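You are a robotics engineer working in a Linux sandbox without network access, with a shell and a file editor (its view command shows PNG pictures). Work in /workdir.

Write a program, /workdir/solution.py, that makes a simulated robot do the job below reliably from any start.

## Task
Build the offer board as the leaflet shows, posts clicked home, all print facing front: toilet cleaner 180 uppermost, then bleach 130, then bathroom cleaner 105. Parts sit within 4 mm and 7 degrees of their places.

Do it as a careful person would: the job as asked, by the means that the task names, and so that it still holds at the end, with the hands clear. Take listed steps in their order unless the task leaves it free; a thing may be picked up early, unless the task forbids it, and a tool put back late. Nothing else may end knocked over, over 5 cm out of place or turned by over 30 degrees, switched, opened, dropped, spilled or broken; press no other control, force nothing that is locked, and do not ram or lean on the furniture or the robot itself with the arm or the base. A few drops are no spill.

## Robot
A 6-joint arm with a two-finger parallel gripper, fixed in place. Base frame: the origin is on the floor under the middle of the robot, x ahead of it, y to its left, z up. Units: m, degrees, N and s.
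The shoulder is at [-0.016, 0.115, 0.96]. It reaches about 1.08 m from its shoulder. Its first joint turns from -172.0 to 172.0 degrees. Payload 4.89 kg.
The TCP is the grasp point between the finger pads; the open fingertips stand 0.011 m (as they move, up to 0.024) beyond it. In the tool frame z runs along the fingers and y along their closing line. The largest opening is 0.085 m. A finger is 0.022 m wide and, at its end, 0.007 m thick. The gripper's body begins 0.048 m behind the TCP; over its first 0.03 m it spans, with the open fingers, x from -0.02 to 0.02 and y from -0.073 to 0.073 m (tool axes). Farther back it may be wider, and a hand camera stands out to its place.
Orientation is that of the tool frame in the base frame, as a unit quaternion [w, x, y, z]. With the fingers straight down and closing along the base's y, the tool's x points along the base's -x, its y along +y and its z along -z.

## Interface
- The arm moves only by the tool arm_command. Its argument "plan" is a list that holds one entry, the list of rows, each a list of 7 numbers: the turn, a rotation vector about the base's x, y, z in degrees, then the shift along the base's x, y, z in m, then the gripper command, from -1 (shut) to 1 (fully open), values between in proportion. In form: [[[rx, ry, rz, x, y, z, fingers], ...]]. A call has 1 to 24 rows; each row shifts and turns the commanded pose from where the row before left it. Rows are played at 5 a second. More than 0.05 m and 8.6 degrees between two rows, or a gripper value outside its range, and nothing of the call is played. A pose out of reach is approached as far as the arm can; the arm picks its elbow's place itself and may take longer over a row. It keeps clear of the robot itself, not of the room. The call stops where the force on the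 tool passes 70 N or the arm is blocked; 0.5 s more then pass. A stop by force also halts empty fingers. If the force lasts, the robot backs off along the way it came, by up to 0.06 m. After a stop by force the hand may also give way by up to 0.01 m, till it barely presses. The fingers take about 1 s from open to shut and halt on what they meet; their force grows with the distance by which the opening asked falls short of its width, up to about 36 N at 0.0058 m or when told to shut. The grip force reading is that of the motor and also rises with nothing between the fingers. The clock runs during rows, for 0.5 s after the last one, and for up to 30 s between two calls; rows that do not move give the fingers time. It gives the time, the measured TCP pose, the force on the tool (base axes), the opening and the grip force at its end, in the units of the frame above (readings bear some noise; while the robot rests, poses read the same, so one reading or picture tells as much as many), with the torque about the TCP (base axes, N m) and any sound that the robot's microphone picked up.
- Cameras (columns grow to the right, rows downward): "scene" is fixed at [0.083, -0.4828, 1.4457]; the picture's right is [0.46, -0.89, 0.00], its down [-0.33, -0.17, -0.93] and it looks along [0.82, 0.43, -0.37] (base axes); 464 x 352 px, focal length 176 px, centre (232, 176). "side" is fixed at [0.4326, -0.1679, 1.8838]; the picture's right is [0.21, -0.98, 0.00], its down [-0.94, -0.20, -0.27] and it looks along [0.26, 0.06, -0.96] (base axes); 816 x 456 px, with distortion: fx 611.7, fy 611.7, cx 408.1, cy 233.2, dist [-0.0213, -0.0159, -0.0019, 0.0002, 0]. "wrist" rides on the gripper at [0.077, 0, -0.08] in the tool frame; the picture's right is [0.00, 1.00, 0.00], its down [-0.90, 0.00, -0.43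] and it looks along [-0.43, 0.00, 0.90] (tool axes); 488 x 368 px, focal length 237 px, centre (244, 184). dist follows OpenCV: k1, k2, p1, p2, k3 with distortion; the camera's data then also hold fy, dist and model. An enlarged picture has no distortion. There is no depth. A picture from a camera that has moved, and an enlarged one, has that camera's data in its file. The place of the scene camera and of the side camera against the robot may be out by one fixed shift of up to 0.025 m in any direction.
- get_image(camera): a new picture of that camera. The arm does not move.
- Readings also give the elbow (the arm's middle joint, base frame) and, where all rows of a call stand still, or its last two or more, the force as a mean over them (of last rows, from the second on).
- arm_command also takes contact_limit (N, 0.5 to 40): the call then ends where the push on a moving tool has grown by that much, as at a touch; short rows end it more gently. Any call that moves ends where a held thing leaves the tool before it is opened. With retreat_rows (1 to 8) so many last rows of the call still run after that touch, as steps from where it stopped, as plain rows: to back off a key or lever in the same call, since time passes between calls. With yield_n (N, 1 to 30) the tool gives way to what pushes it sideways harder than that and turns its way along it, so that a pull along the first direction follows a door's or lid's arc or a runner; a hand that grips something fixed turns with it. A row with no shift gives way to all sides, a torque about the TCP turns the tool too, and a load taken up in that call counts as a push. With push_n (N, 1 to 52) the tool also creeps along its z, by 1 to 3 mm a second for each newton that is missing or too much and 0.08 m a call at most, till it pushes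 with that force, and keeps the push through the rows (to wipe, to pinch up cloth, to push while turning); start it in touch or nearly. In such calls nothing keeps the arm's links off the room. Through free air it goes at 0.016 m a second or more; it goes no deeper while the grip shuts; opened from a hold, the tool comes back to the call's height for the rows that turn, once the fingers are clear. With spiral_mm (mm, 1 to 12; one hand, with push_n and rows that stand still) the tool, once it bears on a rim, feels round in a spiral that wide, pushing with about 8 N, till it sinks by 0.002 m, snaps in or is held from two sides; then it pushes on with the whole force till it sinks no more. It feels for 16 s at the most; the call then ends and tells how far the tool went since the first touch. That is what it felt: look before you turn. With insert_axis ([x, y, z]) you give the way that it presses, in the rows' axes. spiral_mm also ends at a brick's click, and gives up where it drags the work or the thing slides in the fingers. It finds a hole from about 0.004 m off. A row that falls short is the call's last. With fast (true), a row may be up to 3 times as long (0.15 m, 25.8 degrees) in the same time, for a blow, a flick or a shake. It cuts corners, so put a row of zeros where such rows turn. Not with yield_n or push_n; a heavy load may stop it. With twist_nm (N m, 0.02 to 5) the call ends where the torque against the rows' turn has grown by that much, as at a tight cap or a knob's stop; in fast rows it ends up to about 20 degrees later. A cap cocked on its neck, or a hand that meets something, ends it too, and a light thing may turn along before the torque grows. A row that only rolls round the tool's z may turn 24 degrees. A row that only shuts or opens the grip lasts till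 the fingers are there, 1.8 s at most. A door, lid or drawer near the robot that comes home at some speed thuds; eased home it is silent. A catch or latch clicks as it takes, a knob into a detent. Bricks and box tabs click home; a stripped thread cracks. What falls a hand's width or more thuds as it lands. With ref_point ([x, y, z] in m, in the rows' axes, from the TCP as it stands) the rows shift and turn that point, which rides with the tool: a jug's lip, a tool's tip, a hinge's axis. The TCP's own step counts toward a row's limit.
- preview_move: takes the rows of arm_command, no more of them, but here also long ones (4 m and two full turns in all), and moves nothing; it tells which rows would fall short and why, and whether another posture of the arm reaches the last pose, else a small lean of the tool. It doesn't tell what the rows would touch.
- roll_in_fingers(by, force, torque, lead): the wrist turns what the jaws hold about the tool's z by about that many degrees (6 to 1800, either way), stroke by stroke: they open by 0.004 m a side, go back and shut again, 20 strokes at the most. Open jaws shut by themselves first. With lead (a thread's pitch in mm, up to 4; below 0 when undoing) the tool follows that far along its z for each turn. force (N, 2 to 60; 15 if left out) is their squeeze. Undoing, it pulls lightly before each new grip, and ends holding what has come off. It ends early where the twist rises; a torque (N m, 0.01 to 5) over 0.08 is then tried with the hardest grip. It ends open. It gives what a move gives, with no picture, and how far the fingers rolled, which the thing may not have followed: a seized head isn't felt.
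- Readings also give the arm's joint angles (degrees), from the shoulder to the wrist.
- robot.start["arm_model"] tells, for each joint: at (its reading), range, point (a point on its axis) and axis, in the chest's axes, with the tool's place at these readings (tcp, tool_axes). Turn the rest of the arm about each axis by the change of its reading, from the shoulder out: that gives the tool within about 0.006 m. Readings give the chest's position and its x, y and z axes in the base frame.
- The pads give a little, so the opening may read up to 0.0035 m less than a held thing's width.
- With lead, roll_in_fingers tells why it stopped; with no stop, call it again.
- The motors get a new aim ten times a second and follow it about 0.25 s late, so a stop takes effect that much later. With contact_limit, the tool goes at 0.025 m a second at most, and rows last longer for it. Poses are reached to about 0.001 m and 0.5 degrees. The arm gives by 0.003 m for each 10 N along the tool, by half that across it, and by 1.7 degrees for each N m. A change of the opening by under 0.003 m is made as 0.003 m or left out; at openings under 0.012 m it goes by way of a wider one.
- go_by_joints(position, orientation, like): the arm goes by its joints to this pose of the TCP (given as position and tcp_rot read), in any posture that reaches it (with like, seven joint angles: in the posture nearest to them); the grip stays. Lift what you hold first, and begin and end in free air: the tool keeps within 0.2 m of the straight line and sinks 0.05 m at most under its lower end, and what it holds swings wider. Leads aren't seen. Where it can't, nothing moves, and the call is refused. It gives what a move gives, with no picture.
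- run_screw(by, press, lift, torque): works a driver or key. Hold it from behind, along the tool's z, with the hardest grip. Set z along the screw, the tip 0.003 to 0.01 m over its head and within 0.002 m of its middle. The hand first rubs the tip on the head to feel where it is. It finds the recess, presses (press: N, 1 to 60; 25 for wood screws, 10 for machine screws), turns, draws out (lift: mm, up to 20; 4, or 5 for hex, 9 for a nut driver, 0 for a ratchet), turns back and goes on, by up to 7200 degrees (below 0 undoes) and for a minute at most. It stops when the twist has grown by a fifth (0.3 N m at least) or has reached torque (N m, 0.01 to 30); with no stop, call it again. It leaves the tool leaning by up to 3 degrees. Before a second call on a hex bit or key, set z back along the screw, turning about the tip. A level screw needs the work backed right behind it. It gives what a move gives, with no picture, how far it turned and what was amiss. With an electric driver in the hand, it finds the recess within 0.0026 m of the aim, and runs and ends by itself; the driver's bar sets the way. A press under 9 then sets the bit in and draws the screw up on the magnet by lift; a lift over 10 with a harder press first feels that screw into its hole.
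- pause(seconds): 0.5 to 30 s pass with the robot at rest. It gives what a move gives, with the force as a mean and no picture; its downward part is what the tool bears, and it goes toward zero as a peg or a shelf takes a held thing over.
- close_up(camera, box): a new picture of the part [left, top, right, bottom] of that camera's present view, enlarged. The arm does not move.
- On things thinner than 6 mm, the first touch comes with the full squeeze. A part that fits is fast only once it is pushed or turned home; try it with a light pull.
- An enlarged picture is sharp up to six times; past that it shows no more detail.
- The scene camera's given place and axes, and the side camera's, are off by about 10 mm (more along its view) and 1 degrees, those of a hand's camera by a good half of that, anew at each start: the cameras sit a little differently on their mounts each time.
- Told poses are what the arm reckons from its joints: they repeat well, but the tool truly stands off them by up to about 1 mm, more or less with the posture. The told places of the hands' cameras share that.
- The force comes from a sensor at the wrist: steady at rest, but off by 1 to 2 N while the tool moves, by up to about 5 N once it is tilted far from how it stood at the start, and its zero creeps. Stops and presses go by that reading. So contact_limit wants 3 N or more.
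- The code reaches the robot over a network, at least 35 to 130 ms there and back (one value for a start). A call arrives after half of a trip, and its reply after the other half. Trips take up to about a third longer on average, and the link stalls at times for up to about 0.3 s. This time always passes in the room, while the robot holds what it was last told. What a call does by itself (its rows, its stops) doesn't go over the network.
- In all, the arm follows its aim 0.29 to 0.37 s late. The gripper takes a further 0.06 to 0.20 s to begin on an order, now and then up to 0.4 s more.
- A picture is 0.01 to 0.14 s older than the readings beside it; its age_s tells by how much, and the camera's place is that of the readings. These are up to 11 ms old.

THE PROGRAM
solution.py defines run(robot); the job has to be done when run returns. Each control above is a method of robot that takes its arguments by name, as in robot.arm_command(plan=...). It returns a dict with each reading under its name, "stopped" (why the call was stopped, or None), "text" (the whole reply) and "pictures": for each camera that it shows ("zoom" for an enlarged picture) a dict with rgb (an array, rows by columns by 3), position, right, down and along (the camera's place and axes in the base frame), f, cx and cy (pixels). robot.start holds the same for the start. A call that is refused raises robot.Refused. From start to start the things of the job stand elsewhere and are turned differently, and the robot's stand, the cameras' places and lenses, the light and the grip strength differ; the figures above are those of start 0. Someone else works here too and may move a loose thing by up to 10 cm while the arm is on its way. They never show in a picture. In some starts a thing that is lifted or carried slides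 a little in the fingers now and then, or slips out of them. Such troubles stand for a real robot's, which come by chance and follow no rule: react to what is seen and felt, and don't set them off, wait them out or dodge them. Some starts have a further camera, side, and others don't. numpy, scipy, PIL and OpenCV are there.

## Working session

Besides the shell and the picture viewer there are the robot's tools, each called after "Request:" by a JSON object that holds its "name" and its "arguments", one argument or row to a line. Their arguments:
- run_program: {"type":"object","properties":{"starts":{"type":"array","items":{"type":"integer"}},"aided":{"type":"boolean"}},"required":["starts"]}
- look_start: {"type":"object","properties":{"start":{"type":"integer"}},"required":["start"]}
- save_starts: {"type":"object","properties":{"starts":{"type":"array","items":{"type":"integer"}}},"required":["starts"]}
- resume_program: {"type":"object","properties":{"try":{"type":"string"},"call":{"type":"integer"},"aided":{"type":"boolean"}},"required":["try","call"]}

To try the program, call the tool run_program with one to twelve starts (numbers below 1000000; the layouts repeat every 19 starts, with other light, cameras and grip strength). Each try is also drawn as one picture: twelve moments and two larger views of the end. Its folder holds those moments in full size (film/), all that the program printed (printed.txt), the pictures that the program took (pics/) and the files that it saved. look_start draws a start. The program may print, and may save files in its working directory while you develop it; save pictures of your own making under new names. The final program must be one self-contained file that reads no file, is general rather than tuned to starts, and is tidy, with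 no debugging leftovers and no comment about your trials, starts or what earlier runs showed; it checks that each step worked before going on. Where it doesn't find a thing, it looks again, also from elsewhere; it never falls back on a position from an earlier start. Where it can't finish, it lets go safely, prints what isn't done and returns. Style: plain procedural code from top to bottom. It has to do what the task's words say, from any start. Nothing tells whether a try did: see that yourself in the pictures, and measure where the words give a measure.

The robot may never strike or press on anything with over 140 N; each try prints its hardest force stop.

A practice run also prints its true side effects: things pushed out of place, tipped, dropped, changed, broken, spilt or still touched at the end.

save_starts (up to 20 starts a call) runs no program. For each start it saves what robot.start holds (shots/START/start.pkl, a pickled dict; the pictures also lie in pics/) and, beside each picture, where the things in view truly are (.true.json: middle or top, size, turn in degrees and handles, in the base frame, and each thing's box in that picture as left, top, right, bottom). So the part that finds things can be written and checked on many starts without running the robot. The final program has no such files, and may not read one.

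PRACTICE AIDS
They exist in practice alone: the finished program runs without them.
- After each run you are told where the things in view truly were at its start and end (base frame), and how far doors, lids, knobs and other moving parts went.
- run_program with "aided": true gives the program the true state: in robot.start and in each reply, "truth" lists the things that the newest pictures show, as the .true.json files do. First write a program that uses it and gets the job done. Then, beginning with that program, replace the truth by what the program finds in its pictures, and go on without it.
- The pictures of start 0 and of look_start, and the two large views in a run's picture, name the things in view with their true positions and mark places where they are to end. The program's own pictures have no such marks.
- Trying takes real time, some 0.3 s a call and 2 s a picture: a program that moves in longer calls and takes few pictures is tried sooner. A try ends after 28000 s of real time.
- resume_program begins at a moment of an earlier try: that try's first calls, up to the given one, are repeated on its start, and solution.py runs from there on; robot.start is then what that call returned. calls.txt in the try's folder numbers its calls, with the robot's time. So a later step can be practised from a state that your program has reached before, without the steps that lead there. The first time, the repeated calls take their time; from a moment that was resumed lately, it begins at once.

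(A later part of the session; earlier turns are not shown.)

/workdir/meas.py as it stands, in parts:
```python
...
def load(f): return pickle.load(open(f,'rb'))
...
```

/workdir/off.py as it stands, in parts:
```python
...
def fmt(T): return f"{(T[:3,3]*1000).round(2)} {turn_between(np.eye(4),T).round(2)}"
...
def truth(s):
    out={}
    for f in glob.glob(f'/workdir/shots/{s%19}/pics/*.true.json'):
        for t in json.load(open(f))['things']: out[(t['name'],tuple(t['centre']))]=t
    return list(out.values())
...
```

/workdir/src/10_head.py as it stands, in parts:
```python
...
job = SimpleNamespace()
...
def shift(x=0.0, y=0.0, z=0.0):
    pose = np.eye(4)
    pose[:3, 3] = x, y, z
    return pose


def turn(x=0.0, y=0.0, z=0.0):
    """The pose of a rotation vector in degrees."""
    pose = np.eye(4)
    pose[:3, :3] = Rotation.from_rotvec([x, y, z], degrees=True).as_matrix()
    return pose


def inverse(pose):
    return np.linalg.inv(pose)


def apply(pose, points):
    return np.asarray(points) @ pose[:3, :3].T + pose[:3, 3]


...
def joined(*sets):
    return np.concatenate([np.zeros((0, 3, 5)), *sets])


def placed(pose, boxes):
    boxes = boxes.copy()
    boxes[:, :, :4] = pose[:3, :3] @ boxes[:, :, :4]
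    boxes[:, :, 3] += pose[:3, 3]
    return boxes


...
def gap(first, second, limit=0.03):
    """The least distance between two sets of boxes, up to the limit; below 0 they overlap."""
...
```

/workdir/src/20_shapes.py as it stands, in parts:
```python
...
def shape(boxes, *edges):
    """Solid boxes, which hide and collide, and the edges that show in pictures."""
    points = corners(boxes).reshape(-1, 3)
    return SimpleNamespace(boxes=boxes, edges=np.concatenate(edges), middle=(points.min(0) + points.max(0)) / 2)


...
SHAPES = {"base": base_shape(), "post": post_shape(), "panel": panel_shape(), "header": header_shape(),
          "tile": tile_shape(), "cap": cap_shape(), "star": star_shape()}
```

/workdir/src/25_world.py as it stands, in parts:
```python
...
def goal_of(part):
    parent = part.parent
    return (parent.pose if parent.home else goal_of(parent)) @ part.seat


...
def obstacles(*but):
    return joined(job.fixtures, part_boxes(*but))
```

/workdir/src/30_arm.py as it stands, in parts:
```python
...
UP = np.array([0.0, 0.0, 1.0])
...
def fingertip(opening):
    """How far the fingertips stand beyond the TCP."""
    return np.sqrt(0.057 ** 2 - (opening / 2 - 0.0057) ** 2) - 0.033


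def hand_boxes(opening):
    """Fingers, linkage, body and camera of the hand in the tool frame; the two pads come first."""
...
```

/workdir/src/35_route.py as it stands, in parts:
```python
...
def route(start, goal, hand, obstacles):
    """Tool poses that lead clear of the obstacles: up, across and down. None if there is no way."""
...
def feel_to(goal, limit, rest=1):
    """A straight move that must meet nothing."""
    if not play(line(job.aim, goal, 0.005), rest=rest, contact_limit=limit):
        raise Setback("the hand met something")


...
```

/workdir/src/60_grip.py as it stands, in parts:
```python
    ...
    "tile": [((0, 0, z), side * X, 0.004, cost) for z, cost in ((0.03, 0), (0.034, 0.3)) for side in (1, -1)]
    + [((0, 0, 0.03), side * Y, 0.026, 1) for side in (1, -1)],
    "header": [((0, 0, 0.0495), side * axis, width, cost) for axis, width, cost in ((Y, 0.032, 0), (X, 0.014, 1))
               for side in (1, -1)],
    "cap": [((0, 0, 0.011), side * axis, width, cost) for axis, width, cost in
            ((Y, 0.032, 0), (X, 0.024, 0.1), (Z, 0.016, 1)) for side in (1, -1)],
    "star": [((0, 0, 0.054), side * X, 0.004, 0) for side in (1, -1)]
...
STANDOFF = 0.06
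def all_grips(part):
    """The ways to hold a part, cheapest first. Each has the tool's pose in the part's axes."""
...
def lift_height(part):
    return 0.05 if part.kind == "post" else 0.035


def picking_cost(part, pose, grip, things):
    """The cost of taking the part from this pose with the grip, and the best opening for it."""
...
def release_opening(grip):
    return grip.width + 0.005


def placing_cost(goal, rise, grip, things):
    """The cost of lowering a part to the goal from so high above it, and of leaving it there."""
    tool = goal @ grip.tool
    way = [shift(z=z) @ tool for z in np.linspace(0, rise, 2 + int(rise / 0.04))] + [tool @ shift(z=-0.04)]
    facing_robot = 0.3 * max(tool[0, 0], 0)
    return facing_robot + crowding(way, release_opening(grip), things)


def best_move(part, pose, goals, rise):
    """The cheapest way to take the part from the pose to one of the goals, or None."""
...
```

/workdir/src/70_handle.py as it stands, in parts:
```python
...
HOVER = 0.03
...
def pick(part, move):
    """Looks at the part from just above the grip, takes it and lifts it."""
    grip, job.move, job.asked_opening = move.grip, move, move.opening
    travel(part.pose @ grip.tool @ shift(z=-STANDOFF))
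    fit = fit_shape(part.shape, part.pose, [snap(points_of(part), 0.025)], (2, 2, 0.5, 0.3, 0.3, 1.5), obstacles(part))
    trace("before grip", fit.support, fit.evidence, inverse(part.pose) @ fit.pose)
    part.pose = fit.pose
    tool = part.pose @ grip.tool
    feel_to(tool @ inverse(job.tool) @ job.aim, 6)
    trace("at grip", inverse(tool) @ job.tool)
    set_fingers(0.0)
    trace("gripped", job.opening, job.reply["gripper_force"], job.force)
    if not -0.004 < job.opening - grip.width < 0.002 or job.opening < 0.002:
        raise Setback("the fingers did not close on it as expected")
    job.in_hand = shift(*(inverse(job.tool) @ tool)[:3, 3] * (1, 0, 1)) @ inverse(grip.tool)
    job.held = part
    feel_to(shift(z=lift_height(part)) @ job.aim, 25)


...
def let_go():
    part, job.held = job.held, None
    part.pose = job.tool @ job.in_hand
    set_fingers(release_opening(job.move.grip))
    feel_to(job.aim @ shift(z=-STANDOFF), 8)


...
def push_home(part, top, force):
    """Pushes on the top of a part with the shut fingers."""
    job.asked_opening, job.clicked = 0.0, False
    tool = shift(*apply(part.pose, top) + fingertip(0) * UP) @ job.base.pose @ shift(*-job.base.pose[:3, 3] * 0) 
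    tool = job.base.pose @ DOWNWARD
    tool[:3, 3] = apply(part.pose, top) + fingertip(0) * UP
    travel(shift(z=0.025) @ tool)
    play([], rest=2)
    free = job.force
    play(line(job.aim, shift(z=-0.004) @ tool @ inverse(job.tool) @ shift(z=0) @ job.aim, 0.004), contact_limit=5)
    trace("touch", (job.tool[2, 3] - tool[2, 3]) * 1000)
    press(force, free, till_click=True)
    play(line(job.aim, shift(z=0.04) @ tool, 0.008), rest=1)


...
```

```bash
cd /workdir && cat dev.py /tmp/main0.py off.py log.sh mont.py
```

```text
# ---- development hooks
import pickle as _pk, time as _tm
np.set_printoptions(suppress=True, linewidth=200, precision=2)
def fmt(T): return f"{(T[:3,3]*1000).round(1)}{turn_between(np.eye(4),T).round(1)}"
def trace(*a):
    out=[]
    for x in a:
        if isinstance(x,np.ndarray): out.append(fmt(x) if x.shape==(4,4) else str(x.round(1)))
        elif isinstance(x,float): out.append(f"{x:.3g}")
        else: out.append(' | '.join(l for l in str(x).split('\n') if l.split(':')[0] not in _SKIP))
    print(f"[{job.calls}]",*out,flush=True)
class _Count:
    def __init__(s,r): s.r=r; s.start=r.start; s.Refused=r.Refused
    def __getattr__(s,n):
        def f(**k):
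            job.calls+=1
            t=_tm.time()
            try: return getattr(s.r,n)(**k)
            finally: _T[n]=round(_T.get(n,0)+_tm.time()-t,1); _T['#'+n]=_T.get('#'+n,0)+1; _T['all']=round(_tm.time()-_t0)
        return f
_fit=fit_shape; _nfit=[0]
def fit_shape(model,pose,views,doubt,blockers=joined(),pivot=None):
    r=_fit(model,pose,views,doubt,blockers,pivot)
    if getattr(job,'dump',False):
        v=views[-1]; im=cv2.resize(v.rgb[:,:,::-1],None,fx=1.5,fy=1.5,interpolation=cv2.INTER_CUBIC)
        pts=edge_points(model,r.pose,v,blockers)[0]
        for u in project(v,apply(r.pose,pts))[0]: cv2.circle(im,tuple(map(int,((u+.5)*1.5-.5)*16)),14,(255,0,255),-1,cv2.LINE_AA,4)
        _nfit[0]+=1; cv2.putText(im,f'{job.calls} {r.support:.2f}',(5,20),0,0.6,(0,255,0),2)
        cv2.imwrite(f'fit{job.calls:03d}_{_nfit[0]:03d}.jpg',im)
    return r
_SKIP={'t','position','tcp_rot','force','mean force','wrist_torque','grip_width','gripper_force','joint angles','elbow',"joints allow a turn about the tool's z of",'chest position','chest axes'}
_T={}; _t0=_tm.time(); RESUME=None
def checkpoint():
    d={k:v for k,v in vars(job).items() if k not in ('robot','reply')}
    _pk.dump(d,open(f'ck{job.calls:03d}.pkl','wb'))
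def resumed(robot):
    if not RESUME or robot.start['t']==0: return False
    vars(job).update(_pk.load(open('/workdir/runs/'+RESUME,'rb'))); job.robot=_Count(robot)
    if 'tcp_rot' in robot.start: note(robot.start)
    for p in job.parts: p.shape=SHAPES[p.kind]
    return True
PRESS={'cap':20,'star':15}
def run(robot):
    if resumed(robot): return build_all(robot)
    job.calls=0; job.robot=_Count(robot); job.held=None; job.clicked=False; note(robot.start); job.aim=job.tool; job.asked_opening=FULL_OPENING
    pic=robot.start['pictures']['wrist']
    job.told_mount=inverse(job.tool)@camera_pose(pic); job.mount=job.told_mount.copy(); job.lens=as_view(pic)
    job.parts=[]
    B=shift(0.762,-0.102,0.769); views=[]
    job.fixtures=joined(placed(B,FIXTURES),placed(B,box(0.04,0.08,-0.34,-0.2,0,0.2)),placed(B,box(-0.2,0.1,-0.4,0.4,0,0.06)))
    for y,aim,yaw,slope,span in [(0,0,0,40,.37),(0,0,-85,15,.37),(0.24,0,0,10,.42),(-0.24,0,0,10,.42),(0,0,85,15,.37),(0.111,0.111,85,12,0.22),(0.111,.111,-85,12,0.22),(-0.111,-.111,-85,12,0.22),(-0.111,-.111,0,20,0.22)]:
        T=viewpoint(apply(B,[0,y,0]),yaw,slope,span)
        try: travel(T)
        except Setback as e: print('skip',y,yaw,e); continue
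        views.append(snap(corners(placed(B,SHAPES['base'].boxes)) if span>0.3 else apply(B,[[0,aim,0]]),0.015 if span>0.3 else 0.06))
    B,s,r=calibrate(B,views); trace('base',B,inverse(job.told_mount)@job.mount,s,r)
    job.fixtures=placed(B,FIXTURES); job.dump=True
    base=job.base=new_part('base','base'); base.pose=B; base.home=True
    def add(n,k,pose,parent,seat,entry): p=new_part(n,k,parent,seat,entry); p.pose=B@pose; return p
    posts=[add('post','post',shift(0.06,y0,-0.018),base,shift(0,y,-0.014),0.014) for y0,y in zip((-0.225,-0.32),POST_Y)]
    gx=(-0.165,-0.117,-0.069); gy=(-0.185,-0.243,-0.301,-0.359); grid=[(x,y) for x in gx for y in gy]
    for i,(n,P,ts) in enumerate((('orange',shift(-0.077,0.285,-0.02),(0,4,3)),('blue',shift(0.001,0.285,-0.02),(5,7,9)),('teal',shift(-0.166,0.339,-0.02)@turn(z=-16)@shift(0.013),(11,2,10)))):
        pn=add(n,'panel',P,base,shift(z=0.05*i+0.002),0.1985-0.05*i)
        for j,t in enumerate(ts): add(f'tile{j}','tile',shift(*grid[t],-0.018),pn,shift(SLOT_X,SLOT_Y[j],0.003),0.007)
    h=add('header','header',shift(0.08,0.285,-0.018),base,shift(z=0.152),0.0485)
    add('cap','cap',shift(-0.029,-0.263,-0.02)@turn(z=-54),posts[1],shift(z=POST_LENGTH-0.008),0.008)
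    add('star','star',shift(-0.15,0,-0.018),h,shift(z=0.053-0.012),0.012)
    build_all(robot)
def build_all(robot):
    for p in job.parts:
        if p.home: continue
        checkpoint(); trace('=====',p.name); g=goal_of(p)
        m=best_move(p,p.pose,[g]+([g@turn(z=180)] if p.kind in('post','cap') else []),p.entry+HOVER)
        trace('move',m.cost,(m.goal@m.grip.tool)[:3,0],(m.goal@m.grip.tool)[:3,2]*57.3,m.grip.tool[:3,3]*1000)
        try:
            pick(p,m); insert(p)
            if p.kind=='post': push_home(p,POST_LENGTH*UP,50)
            check(p)
        except Setback as err:
            trace(err, job.reply['text']); robot.get_image(camera='side'); robot.pause(seconds=2); robot.get_image(camera='side'); print(_T); return
    checkpoint(); print(_T)
import glob,pickle,time,sys
exec(''.join(open(f).read() for f in sorted(glob.glob('/workdir/src/[0-8]*.py'))))
np.set_printoptions(suppress=True,linewidth=170,precision=4)
def told_mount():
    M=shift(0.077,0,-0.08); a=np.radians(25.455)
    M[:3,:3]=np.c_[[0,1,0],[-np.cos(a),0,-np.sin(a)],[-np.sin(a),0,np.cos(a)]]
    return M
job.told_mount=told_mount(); job.mount=job.told_mount.copy()
def oldview(f):
    p=pickle.load(open(f,'rb')); job.opening=p['grip']; job.tool=camera_pose(p)@inverse(job.told_mount); return as_view(p)
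def overlay(view,items,k=1,blockers=joined()):
    im=cv2.resize(view.rgb[:,:,::-1],None,fx=k,fy=k,interpolation=cv2.INTER_CUBIC)
    for model,T in items:
        pts,_,_=edge_points(model,T,view,blockers)
        for u in project(view,apply(T,pts))[0]: cv2.circle(im,tuple(map(int,((u+.5)*k-.5)*16)),12,(255,0,255),-1,cv2.LINE_AA,4)
    return im
def sheet(ims,cols,f='/workdir/view/a.png'):
    while len(ims)%cols: ims=ims+[ims[0]*0]
    cv2.imwrite(f,np.vstack([np.hstack(ims[i:i+cols]) for i in range(0,len(ims),cols)]))
def fmt(T): return f"{(T[:3,3]*1000).round(2)} {turn_between(np.eye(4),T).round(2)}"
import json
def truth(s):
    out={}
    for f in glob.glob(f'/workdir/shots/{s%19}/pics/*.true.json'):
        for t in json.load(open(f))['things']: out[(t['name'],tuple(t['centre']))]=t
    return list(out.values())
def load8(s):
    d=pickle.load(open(f'/workdir/runs/008_start{s}/data.pkl','rb'))
    for v in d['V'].values(): v.image=np.sqrt(v.rgb.astype(np.float32)*255); v.tool=v.tool@d['told']@inverse(job.told_mount)
    job.mount=job.told_mount.copy()
    B,su,r=calibrate(d['B'],[d['V'][k] for k in 'cal0 cal1 cal2 cal3 s0 s2'.split()])
    return d['V'],B
#!/bin/bash
grep -v "^\[.*\] lift\|truth ('figure.*0.771\|^\[.*\] away $" runs/$1*/printed.txt | sed 's/stopped in row \([0-9]*\): the force on the tool changed.*/STOP\1/; s/  */ /g' | cut -c1-170
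import sys,cv2,numpy as np,glob,os
# usage: mont.py out cols scale files...
out,cols,sc=sys.argv[1],int(sys.argv[2]),float(sys.argv[3]); fs=sys.argv[4:]
ims=[]
for f in fs:
    im=cv2.imread(f); im=cv2.resize(im,None,fx=sc,fy=sc,interpolation=cv2.INTER_AREA if sc<1 else cv2.INTER_CUBIC)
    cv2.putText(im,os.path.basename(f)[:-4],(3,13),0,0.45,(0,255,255),1); ims.append(im)
h=max(i.shape[0] for i in ims);w=max(i.shape[1] for i in ims)
rows=(len(ims)+cols-1)//cols
M=np.zeros((rows*h,cols*w,3),np.uint8)
for k,im in enumerate(ims): M[k//cols*h:k//cols*h+im.shape[0],k%cols*w:k%cols*w+im.shape[1]]=im
cv2.imwrite(out,M)
```

View /workdir/start0/pics/000_side.png

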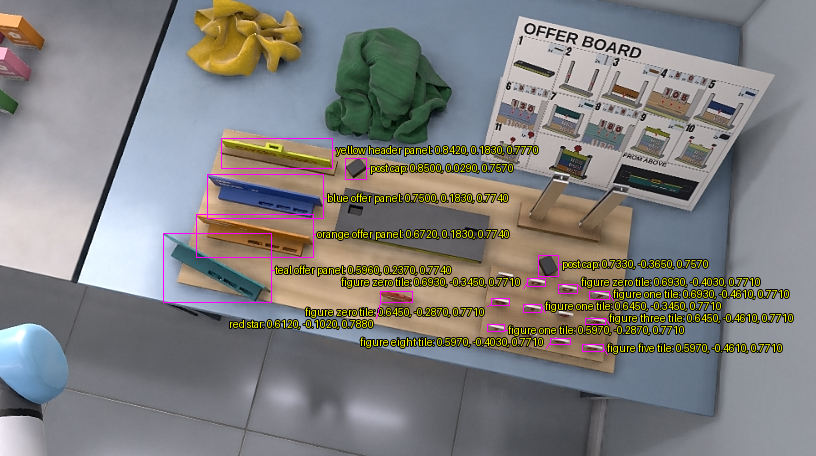

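```bash
cd /workdir && ls runs runs/016_start0 | head -80; ./log.sh 016 | tail -40
```

```text
runs:
002_start1
003_start0
004_start0
005_start0
006_start0
007_start0
008_start19
008_start22
008_start23
008_start26
008_start27
008_start28
008_start30
008_start31
008_start34
008_start35
009_start0
010_start0
011_start0
012_start0
013_start0
014_start0
015_start0
016_start0

runs/016_start0:
calls.txt
ck023.pkl
ck050.pkl
ck078.pkl
ck096.pkl
ck115.pkl
ck135.pkl
film
film.png
fit025_001.jpg
fit031_002.jpg
fit031_003.jpg
fit031_004.jpg
fit031_005.jpg
fit031_006.jpg
fit031_007.jpg
fit050_008.jpg
fit052_009.jpg
fit058_010.jpg
fit058_011.jpg
fit058_012.jpg
fit058_013.jpg
fit058_014.jpg
fit058_015.jpg
fit078_016.jpg
fit081_017.jpg
fit087_018.jpg
fit087_019.jpg
fit087_020.jpg
fit087_021.jpg
fit087_022.jpg
fit087_023.jpg
fit096_024.jpg
fit100_025.jpg
fit107_026.jpg
fit107_027.jpg
fit107_028.jpg
fit107_029.jpg
fit107_030.jpg
fit107_031.jpg
fit115_032.jpg
fit118_033.jpg
fit125_034.jpg
fit125_035.jpg
fit125_036.jpg
fit125_037.jpg
fit125_038.jpg
fit125_039.jpg
fit135_040.jpg
pics
printed.txt
solution.py
[96] move 1 [-1. 0. -0.] [ 0. -0. -57.3] [ 0. 0. 46.5]
[100] before grip 0.691 9.74 [-0.5 0. -0.7][ 0. -0.1 -0. ]
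[101] at grip [-0.9 -1. -0.8][0.3 0. 0.1]
[102] gripped 0.026 36 [ 0.2 -0. 0.3]
[107] in hand 0.461 4.56 [-1.5 0.4 -0.9][-0.1 0.9 -0.1] slid 0.597 8.46 [ 0.8 -0.4 -5.6][0. 3. 0.2]
[107] parent 0.35 3.12 [ 0.6 0. -0.2][ 0. 0. -0.]
[108] settle [ 0.6 0.1 -0.2] [-0.2 -0.2 -0.1]
[109] settle [-0.1 -0. 0.5] [-0.2 -0.2 -0.1]
[110] down [ 0.3 -0.1 -4. ][0.2 0. 0.1] [0.5 0.2 0.2] 
[111] press -0.5 [-0.3 0.6 3.2] 
[112] seated [ 0.1 -0.1 -4.5][0.2 0.2 0.1]
[115] left 0.811 14.7 [-0.4 0.4 -0.3][-0. -3.4 0. ]
[115] ===== tile1
[115] move 1.19 [ 0. 1. -0.1] [ 0. -5. -57.1] [ 0. 1.5 46.8]
[118] before grip 0.784 12.5 [-0.1 1.1 -0.1][ 0. 0.1 -0.6]
[119] at grip [-0.6 0. -1.1][-0.2 0. -0.1]
[120] gripped 0.0048 33.4 [-0.1 0.3 1.5]
[125] in hand 0.598 8.56 [ 0.4 -1.1 0. ][-1.3 -0.3 -0.1] 0.564 7.63 [ 0.5 1.2 -0.1][ 1.4 -0.4 -0.3]
[125] parent 0.592 10.2 [-0.6 -0.3 -0. ][-0. -0. 0.]
[126] settle [ 0.2 0.5 -0.7] [ 0.6 -0.2 0.1]
[127] settle [-0.7 -0.1 0.2] [ 0.2 -0.3 0.1]
[128] settle [ 0.7 -0.8 -0.2] [ 0.2 -0.3 0.1]
[129] settle [0.1 0.5 0. ] [ 0.2 -0.3 0.1]
[130] down [ 0.6 -0.6 0.2][-0.2 0.3 -0.1] [0.3 0.4 0.1] STOP4
[131] press 0 [-0.7 1.1 4. ] 
[132] seated [ 0.6 -0.6 0.2][-0.2 0.3 -0.1]
[135] left 0.801 13.4 [ 0.7 0.2 -0.3][-0. -2.5 -0.1]
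[135] ===== tile2
Traceback (most recent call last):
 File "solution.py", line 964, in run
 build_all(robot)
 ~~~~~~~~~^^^^^^^
 File "solution.py", line 970, in build_all
 trace('move',m.cost,(m.goal@m.grip.tool)[:3,0],(m.goal@m.grip.tool)[:3,2]*57.3,m.grip.tool[:3,3]*1000)
 ^^^^^^
AttributeError: 'NoneType' object has no attribute 'cost'
```

```bash
cd /workdir && cat > /tmp/d1.py <<'E'
exec(open('/workdir/off.py').read())
vars(job).update(pickle.load(open('runs/016_start0/ck135.pkl','rb')))
for p in job.parts: p.shape=SHAPES[p.kind]
B=job.base.pose
for p in job.parts:
    if p.home: print(p.name,fmt(inverse(B)@p.pose))
p=[p for p in job.parts if not p.home][0]
g=goal_of(p); things=obstacles(p)
for grip in all_grips(p):
    pc,op=picking_cost(p,p.pose,grip,things)
    tool=g@grip.tool
    way=[shift(z=z)@tool for z in np.linspace(0,0.037,2)]+[tool@shift(z=-0.04)]
    hand=hand_boxes(release_opening(grip))
    gaps=[min(gap(placed(t,hand[k:k+1]),things) for t in way)*1000 for k in range(len(hand))]
    if grip.cost<2: print(round(grip.cost,2),grip.tool[:3,0].round(2),grip.tool[:3,2].round(2),grip.tool[2,3].round(3),round(pc,2),np.round(gaps,1))
E
python3 /tmp/d1.py | cut -c1-220 | head -70
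```

```text
base [ 0. -0.  0.] [-0.  0.  0.]
post [  0. 111. -14.] [-0. -0. -0.]
post [   0. -111.  -14.] [-0.  0. -0.]
orange [-0.05 -0.27  1.81] [ 0.02 -0.02  0.01]
tile0 [-21.26  -2.27   4.8 ] [ 0.02 -0.02  0.01]
tile1 [-21.25 -36.27   4.79] [ 0.02 -0.02  0.01]
0.0 [0. 1. 0.] [ 0.  0. -1.] 0.047 0 [10.   7.7 13.   1.5 18.9 11.7 22.9 15.9  8.7  8.7 -7.7  7.7 -3.3 21.1 -6.7 30.  30. ]
0.0 [ 0. -1.  0.] [ 0.  0. -1.] 0.047 0 [ 7.7 10.   1.5 13.  11.7 18.9 15.9 22.9  8.7  8.7 -7.7  7.7 -3.3 28.7 30.   9.3  3.3]
0.08 [ 0.    1.   -0.09] [ 0.   -0.09 -1.  ] 0.047 0 [ 9.   7.7 12.   1.5 17.3 10.3 19.6 14.7 13.  14.8 -2.  16.9  5.9 24.3 -6.7 30.  30. ]
0.08 [0.   1.   0.09] [ 0.    0.09 -1.  ] 0.047 0 [  9.4   7.7  13.    1.5  17.8   4.   17.8   9.   -1.4  -5.6  -7.7  -6.9 -17.9  17.2  -6.8  30.   30. ]
0.08 [ 0.   -1.   -0.09] [ 0.    0.09 -1.  ] 0.047 0 [  7.7   9.4   1.5  13.    4.   17.8   9.   17.8  -1.4  -5.6  -7.7  -6.9 -17.9  20.4  30.   17.6   3.3]
0.08 [ 0.   -1.    0.09] [ 0.   -0.09 -1.  ] 0.047 0 [ 7.7  9.   1.5 12.  10.3 17.3 14.7 19.6 13.  14.8 -2.  16.9  5.9 30.  30.  -4.9  3.3]
0.17 [ 0.    0.98 -0.17] [ 0.   -0.17 -0.98] 0.047 0 [ 7.9  7.7 10.9  1.5 15.5  8.5 20.3 13.3 17.5 21.   7.5 26.2 15.4 28.6 -6.7 30.  30. ]
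0.17 [0.   0.98 0.17] [ 0.    0.17 -0.98] 0.047 0 [  8.9   5.6  13.1   1.5  17.7  -3.5  17.8   1.4 -11.3 -19.7  -7.7 -21.6 -18.7  14.5  -6.7  30.   29.4]
0.17 [ 0.   -0.98 -0.17] [ 0.    0.17 -0.98] 0.047 0 [  5.6   8.9   1.5  13.1  -3.5  17.7   1.4  17.8 -11.3 -19.7  -7.7 -21.6 -18.7  18.3  29.4  25.4   3.3]
0.17 [ 0.   -0.98  0.17] [ 0.   -0.17 -0.98] 0.047 0 [ 7.7  7.9  1.5 10.9  8.5 15.5 13.3 20.3 17.5 21.   7.5 26.2 15.4 30.  30.  -5.7  3.3]
0.25 [ 0.    0.97 -0.26] [ 0.   -0.26 -0.97] 0.046 0 [ 6.7  6.7  9.7  1.5 13.5  6.5 18.7 11.7 22.  27.2 17.2 30.  24.9 30.  -6.7 22.  30. ]
0.25 [0.   0.97 0.26] [ 0.    0.26 -0.97] 0.046 0 [  8.5   1.8  13.2   1.5  17.7  -8.2  17.7  -5.9 -20.9 -33.3  -7.7 -26.7 -18.7  13.2   0.8  30.   14.8]
0.25 [ 0.   -0.97 -0.26] [ 0.    0.26 -0.97] 0.046 0 [  1.8   8.5   1.5  13.2  -8.2  17.7  -5.9  17.7 -20.9 -33.3  -7.7 -26.7 -18.7  14.8  14.8  30.    9.1]
0.25 [ 0.   -0.97  0.26] [ 0.   -0.26 -0.97] 0.046 0 [ 6.7  6.7  1.5  9.7  6.5 13.5 11.7 18.7 22.  27.2 17.2 30.  24.9 30.  30.  -5.7  3.3]
0.3 [0. 1. 0.] [ 0.  0. -1.] 0.051 0 [10.   7.7 13.   1.5 21.  11.7 23.7 16.7  8.7  8.7 -7.7  7.7 -3.3 25.1 -6.7 30.  30. ]
0.3 [ 0. -1.  0.] [ 0.  0. -1.] 0.051 0 [ 7.7 10.   1.5 13.  11.7 21.  16.7 23.7  8.7  8.7 -7.7  7.7 -3.3 28.7 30.   9.3  3.3]
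0.33 [ 0.    0.94 -0.34] [ 0.   -0.34 -0.94] 0.046 0 [ 5.3  5.3  8.3  1.5 11.3  4.3 16.8  9.8 22.1 30.  27.  30.  30.  30.   1.   9.3 30. ]
0.33 [0.   0.94 0.34] [ 0.    0.34 -0.94] 0.046 0 [  8.2   1.8  13.4  -3.8  17.7  -8.2  17.7 -13.  -30.1 -34.2  -7.8 -26.8 -18.8  14.2   7.9  30.    3.3]
0.33 [ 0.   -0.94 -0.34] [ 0.    0.34 -0.94] 0.046 0 [  1.8   8.2  -3.8  13.4  -8.2  17.7 -13.   17.7 -30.1 -34.2  -7.8 -26.8 -18.8  13.1   0.2  30.   18.9]
0.33 [ 0.   -0.94  0.34] [ 0.   -0.34 -0.94] 0.046 0 [ 5.3  5.3  1.5  8.3  4.3 11.3  9.8 16.8 22.1 30.  27.  30.  30.  30.  30.  -5.7  6.3]
0.38 [ 0.    1.   -0.09] [ 0.   -0.09 -1.  ] 0.051 0 [ 9.4  7.7 12.4  1.5 17.7 14.3 19.6 18.7 13.  14.8 -2.  16.9  5.9 28.3 -6.7 30.  30. ]
0.38 [0.   1.   0.09] [ 0.    0.09 -1.  ] 0.051 0 [  9.4   7.7  13.    1.5  17.8   4.   17.8   9.   -1.4  -5.5  -7.7  -6.5 -17.5  21.2  -6.7  30.   30. ]
0.38 [ 0.   -1.   -0.09] [ 0.    0.09 -1.  ] 0.051 0 [  7.7   9.4   1.5  13.    4.   17.8   9.   17.8  -1.4  -5.5  -7.7  -6.5 -17.5  24.4  30.   17.6   3.3]
0.38 [ 0.   -1.    0.09] [ 0.   -0.09 -1.  ] 0.051 0 [ 7.7  9.4  1.5 12.4 14.3 17.7 18.7 19.6 13.  14.8 -2.  16.9  5.9 30.  30.  -4.6  3.3]
0.42 [ 0.    0.91 -0.42] [ 0.   -0.42 -0.91] 0.045 0 [ 3.8  3.8  6.8  1.5  9.   2.  14.7  7.7 18.9 30.  30.  30.  30.  30.  10.8 -2.2 21.8]
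0.42 [0.   0.91 0.42] [ 0.    0.42 -0.91] 0.045 0 [  8.    1.8  13.7  -4.4  17.7  -8.2  17.7 -19.7 -33.3 -41.7  -7.8 -26.8 -18.8  26.3  14.6  17.9   3.3]
0.42 [ 0.   -0.91 -0.42] [ 0.    0.42 -0.91] 0.045 0 [  1.8   8.   -4.4  13.7  -8.2  17.7 -19.7  17.7 -33.3 -41.7  -7.8 -26.8 -18.8  14.4  -6.7  30.   28.1]
0.42 [ 0.   -0.91  0.42] [ 0.   -0.42 -0.91] 0.045 0 [ 3.8  3.8  1.5  6.8  2.   9.   7.7 14.7 18.9 30.  30.  30.  30.  30.  30.  -5.7 18.8]
0.47 [ 0.    0.98 -0.17] [ 0.   -0.17 -0.98] 0.051 0 [ 8.6  7.7 11.6  1.5 17.7 12.5 22.6 17.3 17.5 20.9  7.5 26.2 15.4 30.  -6.7 30.  30. ]
0.47 [0.   0.98 0.17] [ 0.    0.17 -0.98] 0.051 0 [  8.9   5.6  13.1   1.5  17.7  -3.5  17.8   1.4 -11.3 -19.7  -7.7 -20.9 -18.7  18.5  -6.7  30.   30. ]
0.47 [ 0.   -0.98 -0.17] [ 0.    0.17 -0.98] 0.051 0 [  5.6   8.9   1.5  13.1  -3.5  17.7   1.4  17.8 -11.3 -19.7  -7.7 -20.9 -18.7  22.3  30.   25.4   3.3]
0.47 [ 0.   -0.98  0.17] [ 0.   -0.17 -0.98] 0.051 0 [ 7.7  8.6  1.5 11.6 12.5 17.7 17.3 22.6 17.5 20.9  7.5 26.2 15.4 30.  30.  -5.7  3.3]
0.5 [ 0.    0.87 -0.5 ] [ 0.   -0.5  -0.87] 0.045 0 [ 2.5  2.5  5.2  1.5  6.5 -0.5 12.5  5.5 15.3 30.  23.8 30.  30.  30.  20.7 -5.7  9.3]
0.5 [0.   0.87 0.5 ] [ 0.    0.5  -0.87] 0.045 0 [  7.9   1.8  14.   -4.4  17.7  -8.3  17.7 -23.2 -27.1 -35.6  -7.8 -18.4 -18.8  30.   20.7   4.    3.3]
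0.5 [ 0.   -0.87 -0.5 ] [ 0.    0.5  -0.87] 0.045 0 [  1.8   7.9  -4.4  14.   -8.3  17.7 -23.2  17.7 -27.1 -35.6  -7.8 -18.4 -18.8  17.   -6.7  30.   30. ]
0.5 [ 0.   -0.87  0.5 ] [ 0.   -0.5  -0.87] 0.045 0 [ 2.5  2.5  1.5  5.2 -0.5  6.5  5.5 12.5 15.3 30.  23.8 30.  30.  15.8 18.  -5.7 30. ]
0.55 [ 0.    0.97 -0.26] [ 0.   -0.26 -0.97] 0.05 0 [ 7.7  7.7 10.7  1.5 17.5 10.5 22.7 15.7 22.  27.2 17.2 30.  24.9 30.  -6.7 22.  30. ]
0.55 [0.   0.97 0.26] [ 0.    0.26 -0.97] 0.05 0 [  8.5   1.8  13.2   1.5  17.7  -8.2  17.7  -5.9 -20.9 -33.3  -7.7 -26.7 -18.7  17.    0.8  30.   15.8]
0.55 [ 0.   -0.97 -0.26] [ 0.    0.26 -0.97] 0.05 0 [  1.8   8.5   1.5  13.2  -8.2  17.7  -5.9  17.7 -20.9 -33.3  -7.7 -26.7 -18.7  18.8  15.8  30.    9.1]
0.55 [ 0.   -0.97  0.26] [ 0.   -0.26 -0.97] 0.05 0 [ 7.7  7.7  1.5 10.7 10.5 17.5 15.7 22.7 22.  27.2 17.2 30.  24.9 30.  30.  -5.7  3.3]
0.63 [ 0.    0.94 -0.34] [ 0.   -0.34 -0.94] 0.05 0 [ 6.7  6.7  9.7  1.5 15.3  8.3 20.8 13.8 26.1 30.  27.  30.  30.  30.   1.   9.3 30. ]
0.63 [0.   0.94 0.34] [ 0.    0.34 -0.94] 0.05 0 [  8.2   1.8  13.4  -3.8  17.7  -8.2  17.7 -13.  -30.1 -34.2  -7.7 -26.7 -18.7  16.9   7.9  30.    3.3]
0.63 [ 0.   -0.94 -0.34] [ 0.    0.34 -0.94] 0.05 0 [  1.8   8.2  -3.8  13.4  -8.2  17.7 -13.   17.7 -30.1 -34.2  -7.7 -26.7 -18.7  16.9   1.6  30.   18.9]
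0.63 [ 0.   -0.94  0.34] [ 0.   -0.34 -0.94] 0.05 0 [ 6.7  6.7  1.5  9.7  8.3 15.3 13.8 20.8 26.1 30.  27.  30.  30.  30.  30.  -5.7  6.3]
0.72 [ 0.    0.91 -0.42] [ 0.   -0.42 -0.91] 0.049 0 [ 5.5  5.5  8.5  1.5 13.   6.  18.7 11.7 22.9 30.  30.  30.  30.  30.  10.8 -2.2 21.8]
0.72 [0.   0.91 0.42] [ 0.    0.42 -0.91] 0.049 0 [  8.    1.8  13.7  -4.4  17.7  -8.2  17.7 -19.8 -33.2 -41.7  -7.7 -26.7 -18.7  27.2  14.6  19.6   3.3]
0.72 [ 0.   -0.91 -0.42] [ 0.    0.42 -0.91] 0.049 0 [  1.8   8.   -4.4  13.7  -8.2  17.7 -19.8  17.7 -33.2 -41.7  -7.7 -26.7 -18.7  18.   -6.7  30.   28.1]
0.72 [ 0.   -0.91  0.42] [ 0.   -0.42 -0.91] 0.049 0 [ 5.5  5.5  1.5  8.5  6.  13.  11.7 18.7 22.9 30.  30.  30.  30.  30.  30.  -5.7 18.8]
0.75 [ 0.    0.71 -0.71] [ 0.   -0.71 -0.71] 0.042 0.11 [  2.5   2.5   2.5   1.5   2.5  -2.3   4.8  -2.2   3.4  17.6  -7.7 -18.4 -18.7   3.3  30.   -5.7   3.3]
0.75 [0.   0.71 0.71] [ 0.    0.71 -0.71] 0.042 0 [  8.2   1.7  15.3  -4.4  17.7  -8.3  17.7 -14.4 -32.3 -18.1  -6.8   6.6  -1.2  30.   30.   -5.7   3.3]
0.75 [ 0.   -0.71 -0.71] [ 0.    0.71 -0.71] 0.042 0 [  1.7   8.2  -4.4  15.3  -8.3  17.7 -14.4  17.7 -32.3 -18.1  -6.8   6.6  -1.2  30.   -6.8  26.6  30. ]
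0.75 [ 0.   -0.71  0.71] [ 0.   -0.71 -0.71] 0.042 0.11 [  2.5   2.5   1.5   2.5  -2.3   2.5  -2.2   4.8   3.4  17.6  -7.7 -18.4 -18.7   3.3  -6.7  25.   30. ]
0.8 [ 0.    0.87 -0.5 ] [ 0.   -0.5  -0.87] 0.049 0 [ 4.2  4.2  7.2  1.5 10.5  3.5 16.5  9.5 19.3 30.  25.8 30.  30.  30.  20.7 -5.7  9.3]
0.8 [0.   0.87 0.5 ] [ 0.    0.5  -0.87] 0.049 0 [  7.9   1.8  14.   -4.4  17.7  -8.3  17.7 -23.2 -27.1 -35.6  -7.7 -18.4 -18.7  30.   20.7   6.    3.3]
0.8 [ 0.   -0.87 -0.5 ] [ 0.    0.5  -0.87] 0.049 0 [  1.8   7.9  -4.4  14.   -8.3  17.7 -23.2  17.7 -27.1 -35.6  -7.7 -18.4 -18.7  20.5  -6.7  30.   30. ]
0.8 [ 0.   -0.87  0.5 ] [ 0.   -0.5  -0.87] 0.049 0 [ 4.2  4.2  1.5  7.2  3.5 10.5  9.5 16.5 19.3 30.  25.8 30.  30.  17.8 18.  -5.7 30. ]
1.0 [ 0.    0.5  -0.87] [ 0.   -0.87 -0.5 ] 0.038 inf [  2.5   2.5   2.5   1.5   2.5  -2.3   2.5 -10.9  -9.9   0.1  -7.7 -26.7 -18.7   3.3  18.1 -17.3   3.3]
1.0 [0.   0.5  0.87] [ 0.    0.87 -0.5 ] 0.038 inf [  9.3   1.7  16.   -4.4  17.7  -8.3  17.7 -19.6 -20.4  -3.1  18.1  27.6  22.1  30.   26.9  -5.7  22.2]
1.0 [ 0.   -0.5  -0.87] [ 0.    0.87 -0.5 ] 0.038 inf [  1.7   9.3  -4.4  16.   -8.3  17.7 -19.6  17.7 -20.4  -3.1  18.1  27.6  22.1  30.   -2.5   7.6  30. ]
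1.0 [ 0.   -0.5   0.87] [ 0.   -0.87 -0.5 ] 0.038 inf [  2.5   2.5   1.5   2.5  -2.3   2.5 -10.9   2.5  -9.9   0.1  -7.7 -26.7 -18.7   3.3  -6.7  30.   12.1]
1.0 [-1.  0.  0.] [ 0.  0. -1.] 0.047 0 [ 6.2 -1.5  5.2 -7.7 -3.8 12.4  1.2 16.4 -6.8 -6.8  7.7 -7.7 -3.3 20.8  8.7 30.  30. ]
1.0 [1. 0. 0.] [ 0.  0. -1.] 0.047 0 [-1.5  6.2 -7.7  5.2 12.4 -3.8 16.4  1.2 -6.8 -6.8  7.7 -7.7 -3.3 22.4 30.  30.  18.7]
1.05 [ 0.    0.71 -0.71] [ 0.   -0.71 -0.71] 0.046 0 [  2.5   2.5   2.6   1.5   2.5  -2.3   8.8   1.8   7.4  21.6  -7.7 -15.6 -18.7   5.4  30.   -5.7   3.3]
1.05 [0.   0.71 0.71] [ 0.    0.71 -0.71] 0.046 0 [  8.2   1.7  15.3  -4.4  17.7  -8.3  17.7 -14.4 -32.3 -18.1  -6.8   6.6  -1.2  30.   30.   -5.7   3.3]
```

```bash
cd /workdir && python3 - <<'E'
import re
s=open('src/60_grip.py').read()
s=s.replace('''    + [((0, 0, 0.03), side * Y, 0.026, 1) for side in (1, -1)],
    "header": [((0, 0, 0.0495), side * axis, width, cost) for axis, width, cost in ((Y, 0.032, 0), (X, 0.014, 1))
               for side in (1, -1)],''','''    + [((0, 0, 0.03), side * Y, 0.026, 3) for side in (1, -1)],
    "header": [((0, y, 0.027), side * X, 0.004, 0) for y in (0.034, -0.034) for side in (1, -1)]
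    + [((0, 0, 0.0495), side * Y, 0.032, 1) for side in (1, -1)],''')
s=s.replace('''def placing_cost(goal''','''def drawn_back(tool, by):
    """The tool pose clear of a part that was let go: straight up if the fingers point down."""
    steep = tool[2, 2] < -0.8 and abs(tool[2, 1]) < 0.3
    return shift(z=by) @ tool if steep else tool @ shift(z=-by)


def placing_cost(goal''')
s=s.replace("+ [tool @ shift(z=-0.04)]","+ [drawn_back(tool, STANDOFF)]")
open('src/60_grip.py','w').write(s)
s=open('src/70_handle.py').read()
s=s.replace("feel_to(job.aim @ shift(z=-STANDOFF), 8)","feel_to(drawn_back(job.aim, STANDOFF), 8)")
s=s.replace('''    tool = shift(*apply(part.pose, top) + fingertip(0) * UP) @ job.base.pose @ shift(*-job.base.pose[:3, 3] * 0) 
''','').replace("inverse(job.tool) @ shift(z=0) @ job.aim","inverse(job.tool) @ job.aim")
open('src/70_handle.py','w').write(s)
E
cat > /tmp/d1.py <<'E'
exec(open('/workdir/off.py').read())
vars(job).update(pickle.load(open('runs/016_start0/ck096.pkl','rb')))
for p in job.parts: p.shape=SHAPES[p.kind]
B=job.base.pose
for p in job.parts:
    if p.home: continue
    g=goal_of(p); t=time.time()
    m=best_move(p,p.pose,[g]+([g@turn(z=180)] if p.kind in('post','cap') else []),p.entry+HOVER)
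    if m is None: print(p.name,None); continue
    tool=m.goal@m.grip.tool; things=obstacles(p)
    hand=hand_boxes(release_opening(m.grip))
    gaps=[min(gap(placed(t,hand[k:k+1]),things) for t in (tool,shift(z=0.03)@tool))*1000 for k in range(len(hand))]
    r=route(shift(z=lift_height(p))@p.pose@m.grip.tool,shift(z=p.entry+HOVER)@tool,joined(hand,placed(inverse(m.grip.tool),p.shape.boxes)),things)
    print(p.name,round(m.cost,2),tool[:3,0].round(2),tool[:3,2].round(2),m.grip.tool[:3,3].round(3),np.round(gaps).astype(int),r and len(r),round(time.time()-t,1))
    p.pose=m.goal; p.home=True
E
python3 /tmp/d1.py | cut -c1-220
```

```text
tile0 0.86 [-0.   -0.98  0.17] [ 0.   -0.17 -0.98] [0.    0.003 0.047] [ 8 14  1 22  9 24 13 24 28 30 30 30 30 23 12 13 30] 23 0.3
tile1 1.18 [ 0.    0.98 -0.17] [ 0.   -0.17 -0.98] [0.    0.003 0.047] [ 8  8 11  1 16  9 20 13 28 30 30 30 30 30 16  8 30] 25 0.4
tile2 1.46 [ 0.    0.91 -0.42] [ 0.   -0.42 -0.91] [0.    0.007 0.049] [ 5  5  8  2 13  6 19 12 23 30 30 30 30 30 11 14 30] 30 0.4
blue 0.0 [-0. -1.  0.] [ 0. -0. -1.] [0.    0.018 0.049] [25 25 30 30 30 30 30 30 30 30 30 30 30 30 17 14 30] 22 0.2
tile0 0.82 [-0.   -0.98  0.17] [ 0.   -0.17 -0.98] [0.    0.003 0.047] [ 8 14  1 22  9 24 13 24 28 30 30 30 30 30 15 13 30] 24 0.3
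tile1 1.03 [ 0.    0.98 -0.17] [ 0.   -0.17 -0.98] [0.    0.003 0.047] [ 8  8 11  1 16  9 20 13 28 30 30 30 30 30 16 10 30] 29 0.3
tile2 1.46 [ 0.    0.91 -0.42] [ 0.   -0.42 -0.91] [0.    0.007 0.049] [ 5  5  8  2 13  6 19 12 23 30 30 30 30 30 11 14 30] 23 0.4
teal 0.0 [-0. -1.  0.] [ 0. -0. -1.] [0.    0.018 0.049] [25 25 30 30 30 30 30 30 30 30 30 30 30 30 28 30 30] 25 0.2
tile0 0.65 [-0. -1.  0.] [ 0. -0. -1.] [0.    0.    0.047] [ 8 16  2 23 12 24 16 24 30 30 30 30 30 30 30 30 30] 28 0.3
tile1 0.65 [-0. -1.  0.] [ 0. -0. -1.] [0.    0.    0.047] [ 8 10  2 13 12 19 16 23 30 30 30 30 30 30 30 30 30] 26 0.2
tile2 0.73 [-0.   -1.    0.09] [ 0.   -0.09 -1.  ] [0.    0.001 0.047] [ 8  9  2 12 10 17 15 20 13 15 30 30 30 30 30 30 30] 23 0.3
header 0.1 [-0. -1.  0.] [ 0. -0. -1.] [ 0.    -0.034  0.044] [20 20 27 27 30 30 30 30 30 30 30 30 30 30 30 30 30] 22 0.2
cap None
star 0.0 [-0. -1.  0.] [ 0. -0. -1.] [0.    0.    0.071] [30 30 30 30 30 30 30 30 30 30 30 30 30 30 30 30 30] 17 0.1
```

```bash
cd /workdir && cat > /tmp/d2.py <<'E'
exec(open('/workdir/off.py').read())
vars(job).update(pickle.load(open('runs/016_start0/ck096.pkl','rb')))
for p in job.parts: p.shape=SHAPES[p.kind]
B=job.base.pose
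for p in job.parts:
    if p.kind=='cap': break
    if not p.home: p.pose=goal_of(p); p.home=True
things=obstacles(p); g=goal_of(p)
for grip in all_grips(p)[:12]:
    tool=p.pose@grip.tool; hand=hand_boxes(grip.width+0.01)
    print(round(grip.cost,2),grip.width,picking_cost(p,p.pose,grip,things),placing_cost(g,0.04,grip,things),np.round([gap(placed(tool,hand[k:k+1]),things)*1000 for k in range(len(hand))]).astype(int))
E
python3 /tmp/d2.py | cut -c1-220; python3 - <<'E'
exec(open('/workdir/off.py').read())
for t in truth(0):
    if 'cap' in t['name']: print(t)
E
```

```text
0.0 0.032 (inf, 0.038) 0.0 [-4  5  3 12 30 24 30 15 30 30 30 30 30 30 30 30 30]
0.0 0.032 (inf, 0.038) 0.2999998527137873 [ 5 -4 12  3 24 30 15 30 30 30 30 30 30 30 30 30 30]
0.08 0.032 (inf, 0.038) 0.0 [-5  4  2 11 30 26 30 18 30 30 30 30 30 30 30 30 30]
0.08 0.032 (inf, 0.038) 0.0 [-4  4  2 11 30 23 30 14 29 30 30 30 30 30 30 30 30]
0.08 0.032 (inf, 0.038) 0.29887974936610506 [ 4 -4 11  2 23 30 14 30 29 30 30 30 30 30 30 30 30]
0.08 0.032 (inf, 0.038) 0.2988367760374539 [ 4 -5 11  2 26 30 18 30 30 30 30 30 30 30 30 30 30]
0.1 0.024 (inf, 0.03) 0.00016611371167096287 [-4  5  3 12 30 30 30 26 30 30 30 30 30 30 30 30 30]
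0.1 0.024 (inf, 0.03) 0.0 [ 5 -4 12  3 30 30 26 30 30 30 30 30 30 30 30 30 30]
0.17 0.032 (inf, 0.038) 0.0 [-6  3  2 11 29 27 30 21 30 30 30 30 30 30 30 30 30]
0.17 0.032 (inf, 0.038) 0.0 [-5  3  2 11 29 22 30 13 27 30 30 30 30 30 30 30 30]
0.17 0.032 (inf, 0.038) 0.2954849906572199 [ 3 -5 11  2 22 29 13 30 27 30 30 30 30 30 30 30 30]
0.17 0.032 (inf, 0.038) 0.29539937105289665 [ 3 -6 11  2 27 29 21 30 30 30 30 30 30 30 30 30 30]
{'name': 'post cap', 'centre': [0.85, 0.029, 0.757], 'size': [0.032, 0.024, 0.016], 'yaw': -41.0, 'tilt': 0, 'foot_top_z': [0.749, 0.765]}
{'name': 'post cap', 'centre': [0.733, -0.365, 0.757], 'size': [0.032, 0.024, 0.016], 'yaw': -144.0, 'tilt': 0, 'foot_top_z': [0.749, 0.765], 'box': [272, 253, 279, 261]}
```

```bash
cd /workdir && python3 - <<'E'
s=open('src/60_grip.py').read()
s=s.replace('''    "cap": [((0, 0, 0.011), side * axis, width, cost) for axis, width, cost in
            ((Y, 0.032, 0), (X, 0.024, 0.1), (Z, 0.016, 1)) for side in (1, -1)],''','''    "cap": [((0, 0, z) + along * np.cross(Z, axis), side * axis, width, cost + extra + 60 * abs(along))
            for axis, width, cost in ((Y, 0.032, 0), (X, 0.024, 0.1)) for z, extra in ((0.011, 0), (0.017, 0.8))
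            for along in (0, 0.008, -0.008) for side in (1, -1)]
    + [((0, 0, 0.008), side * Z, 0.016, 2) for side in (1, -1)],''')
open('src/60_grip.py','w').write(s)
E
python3 /tmp/d1.py | tail -2 | cut -c1-220
sed -i "s#RESUME=None#RESUME='016_start0/ck135.pkl'#" dev.py; cat src/*.py dev.py /tmp/main0.py > solution.py; cp /tmp/main0.py main0.py; tail -5 runs/016_start0/calls.txt | cut -c1-200
```

```text
cap 0.8 [-1.  0. -0.] [ 0. -0. -1.] [0.    0.    0.033] [ 6  6 10 10 30 30 30 30 30 30 30 30 30 30 30 30 30] 22 0.8
star 0.0 [-0. -1.  0.] [ 0. -0. -1.] [0.    0.    0.071] [30 30 30 30 30 30 30 30 30 30 30 30 30 30 30 30 30] 17 0.1
131 283.3 s arm_command
132 284.6 s arm_command
133 286.0 s arm_command
134 289.3 s arm_command
135 289.4 s close_up
```

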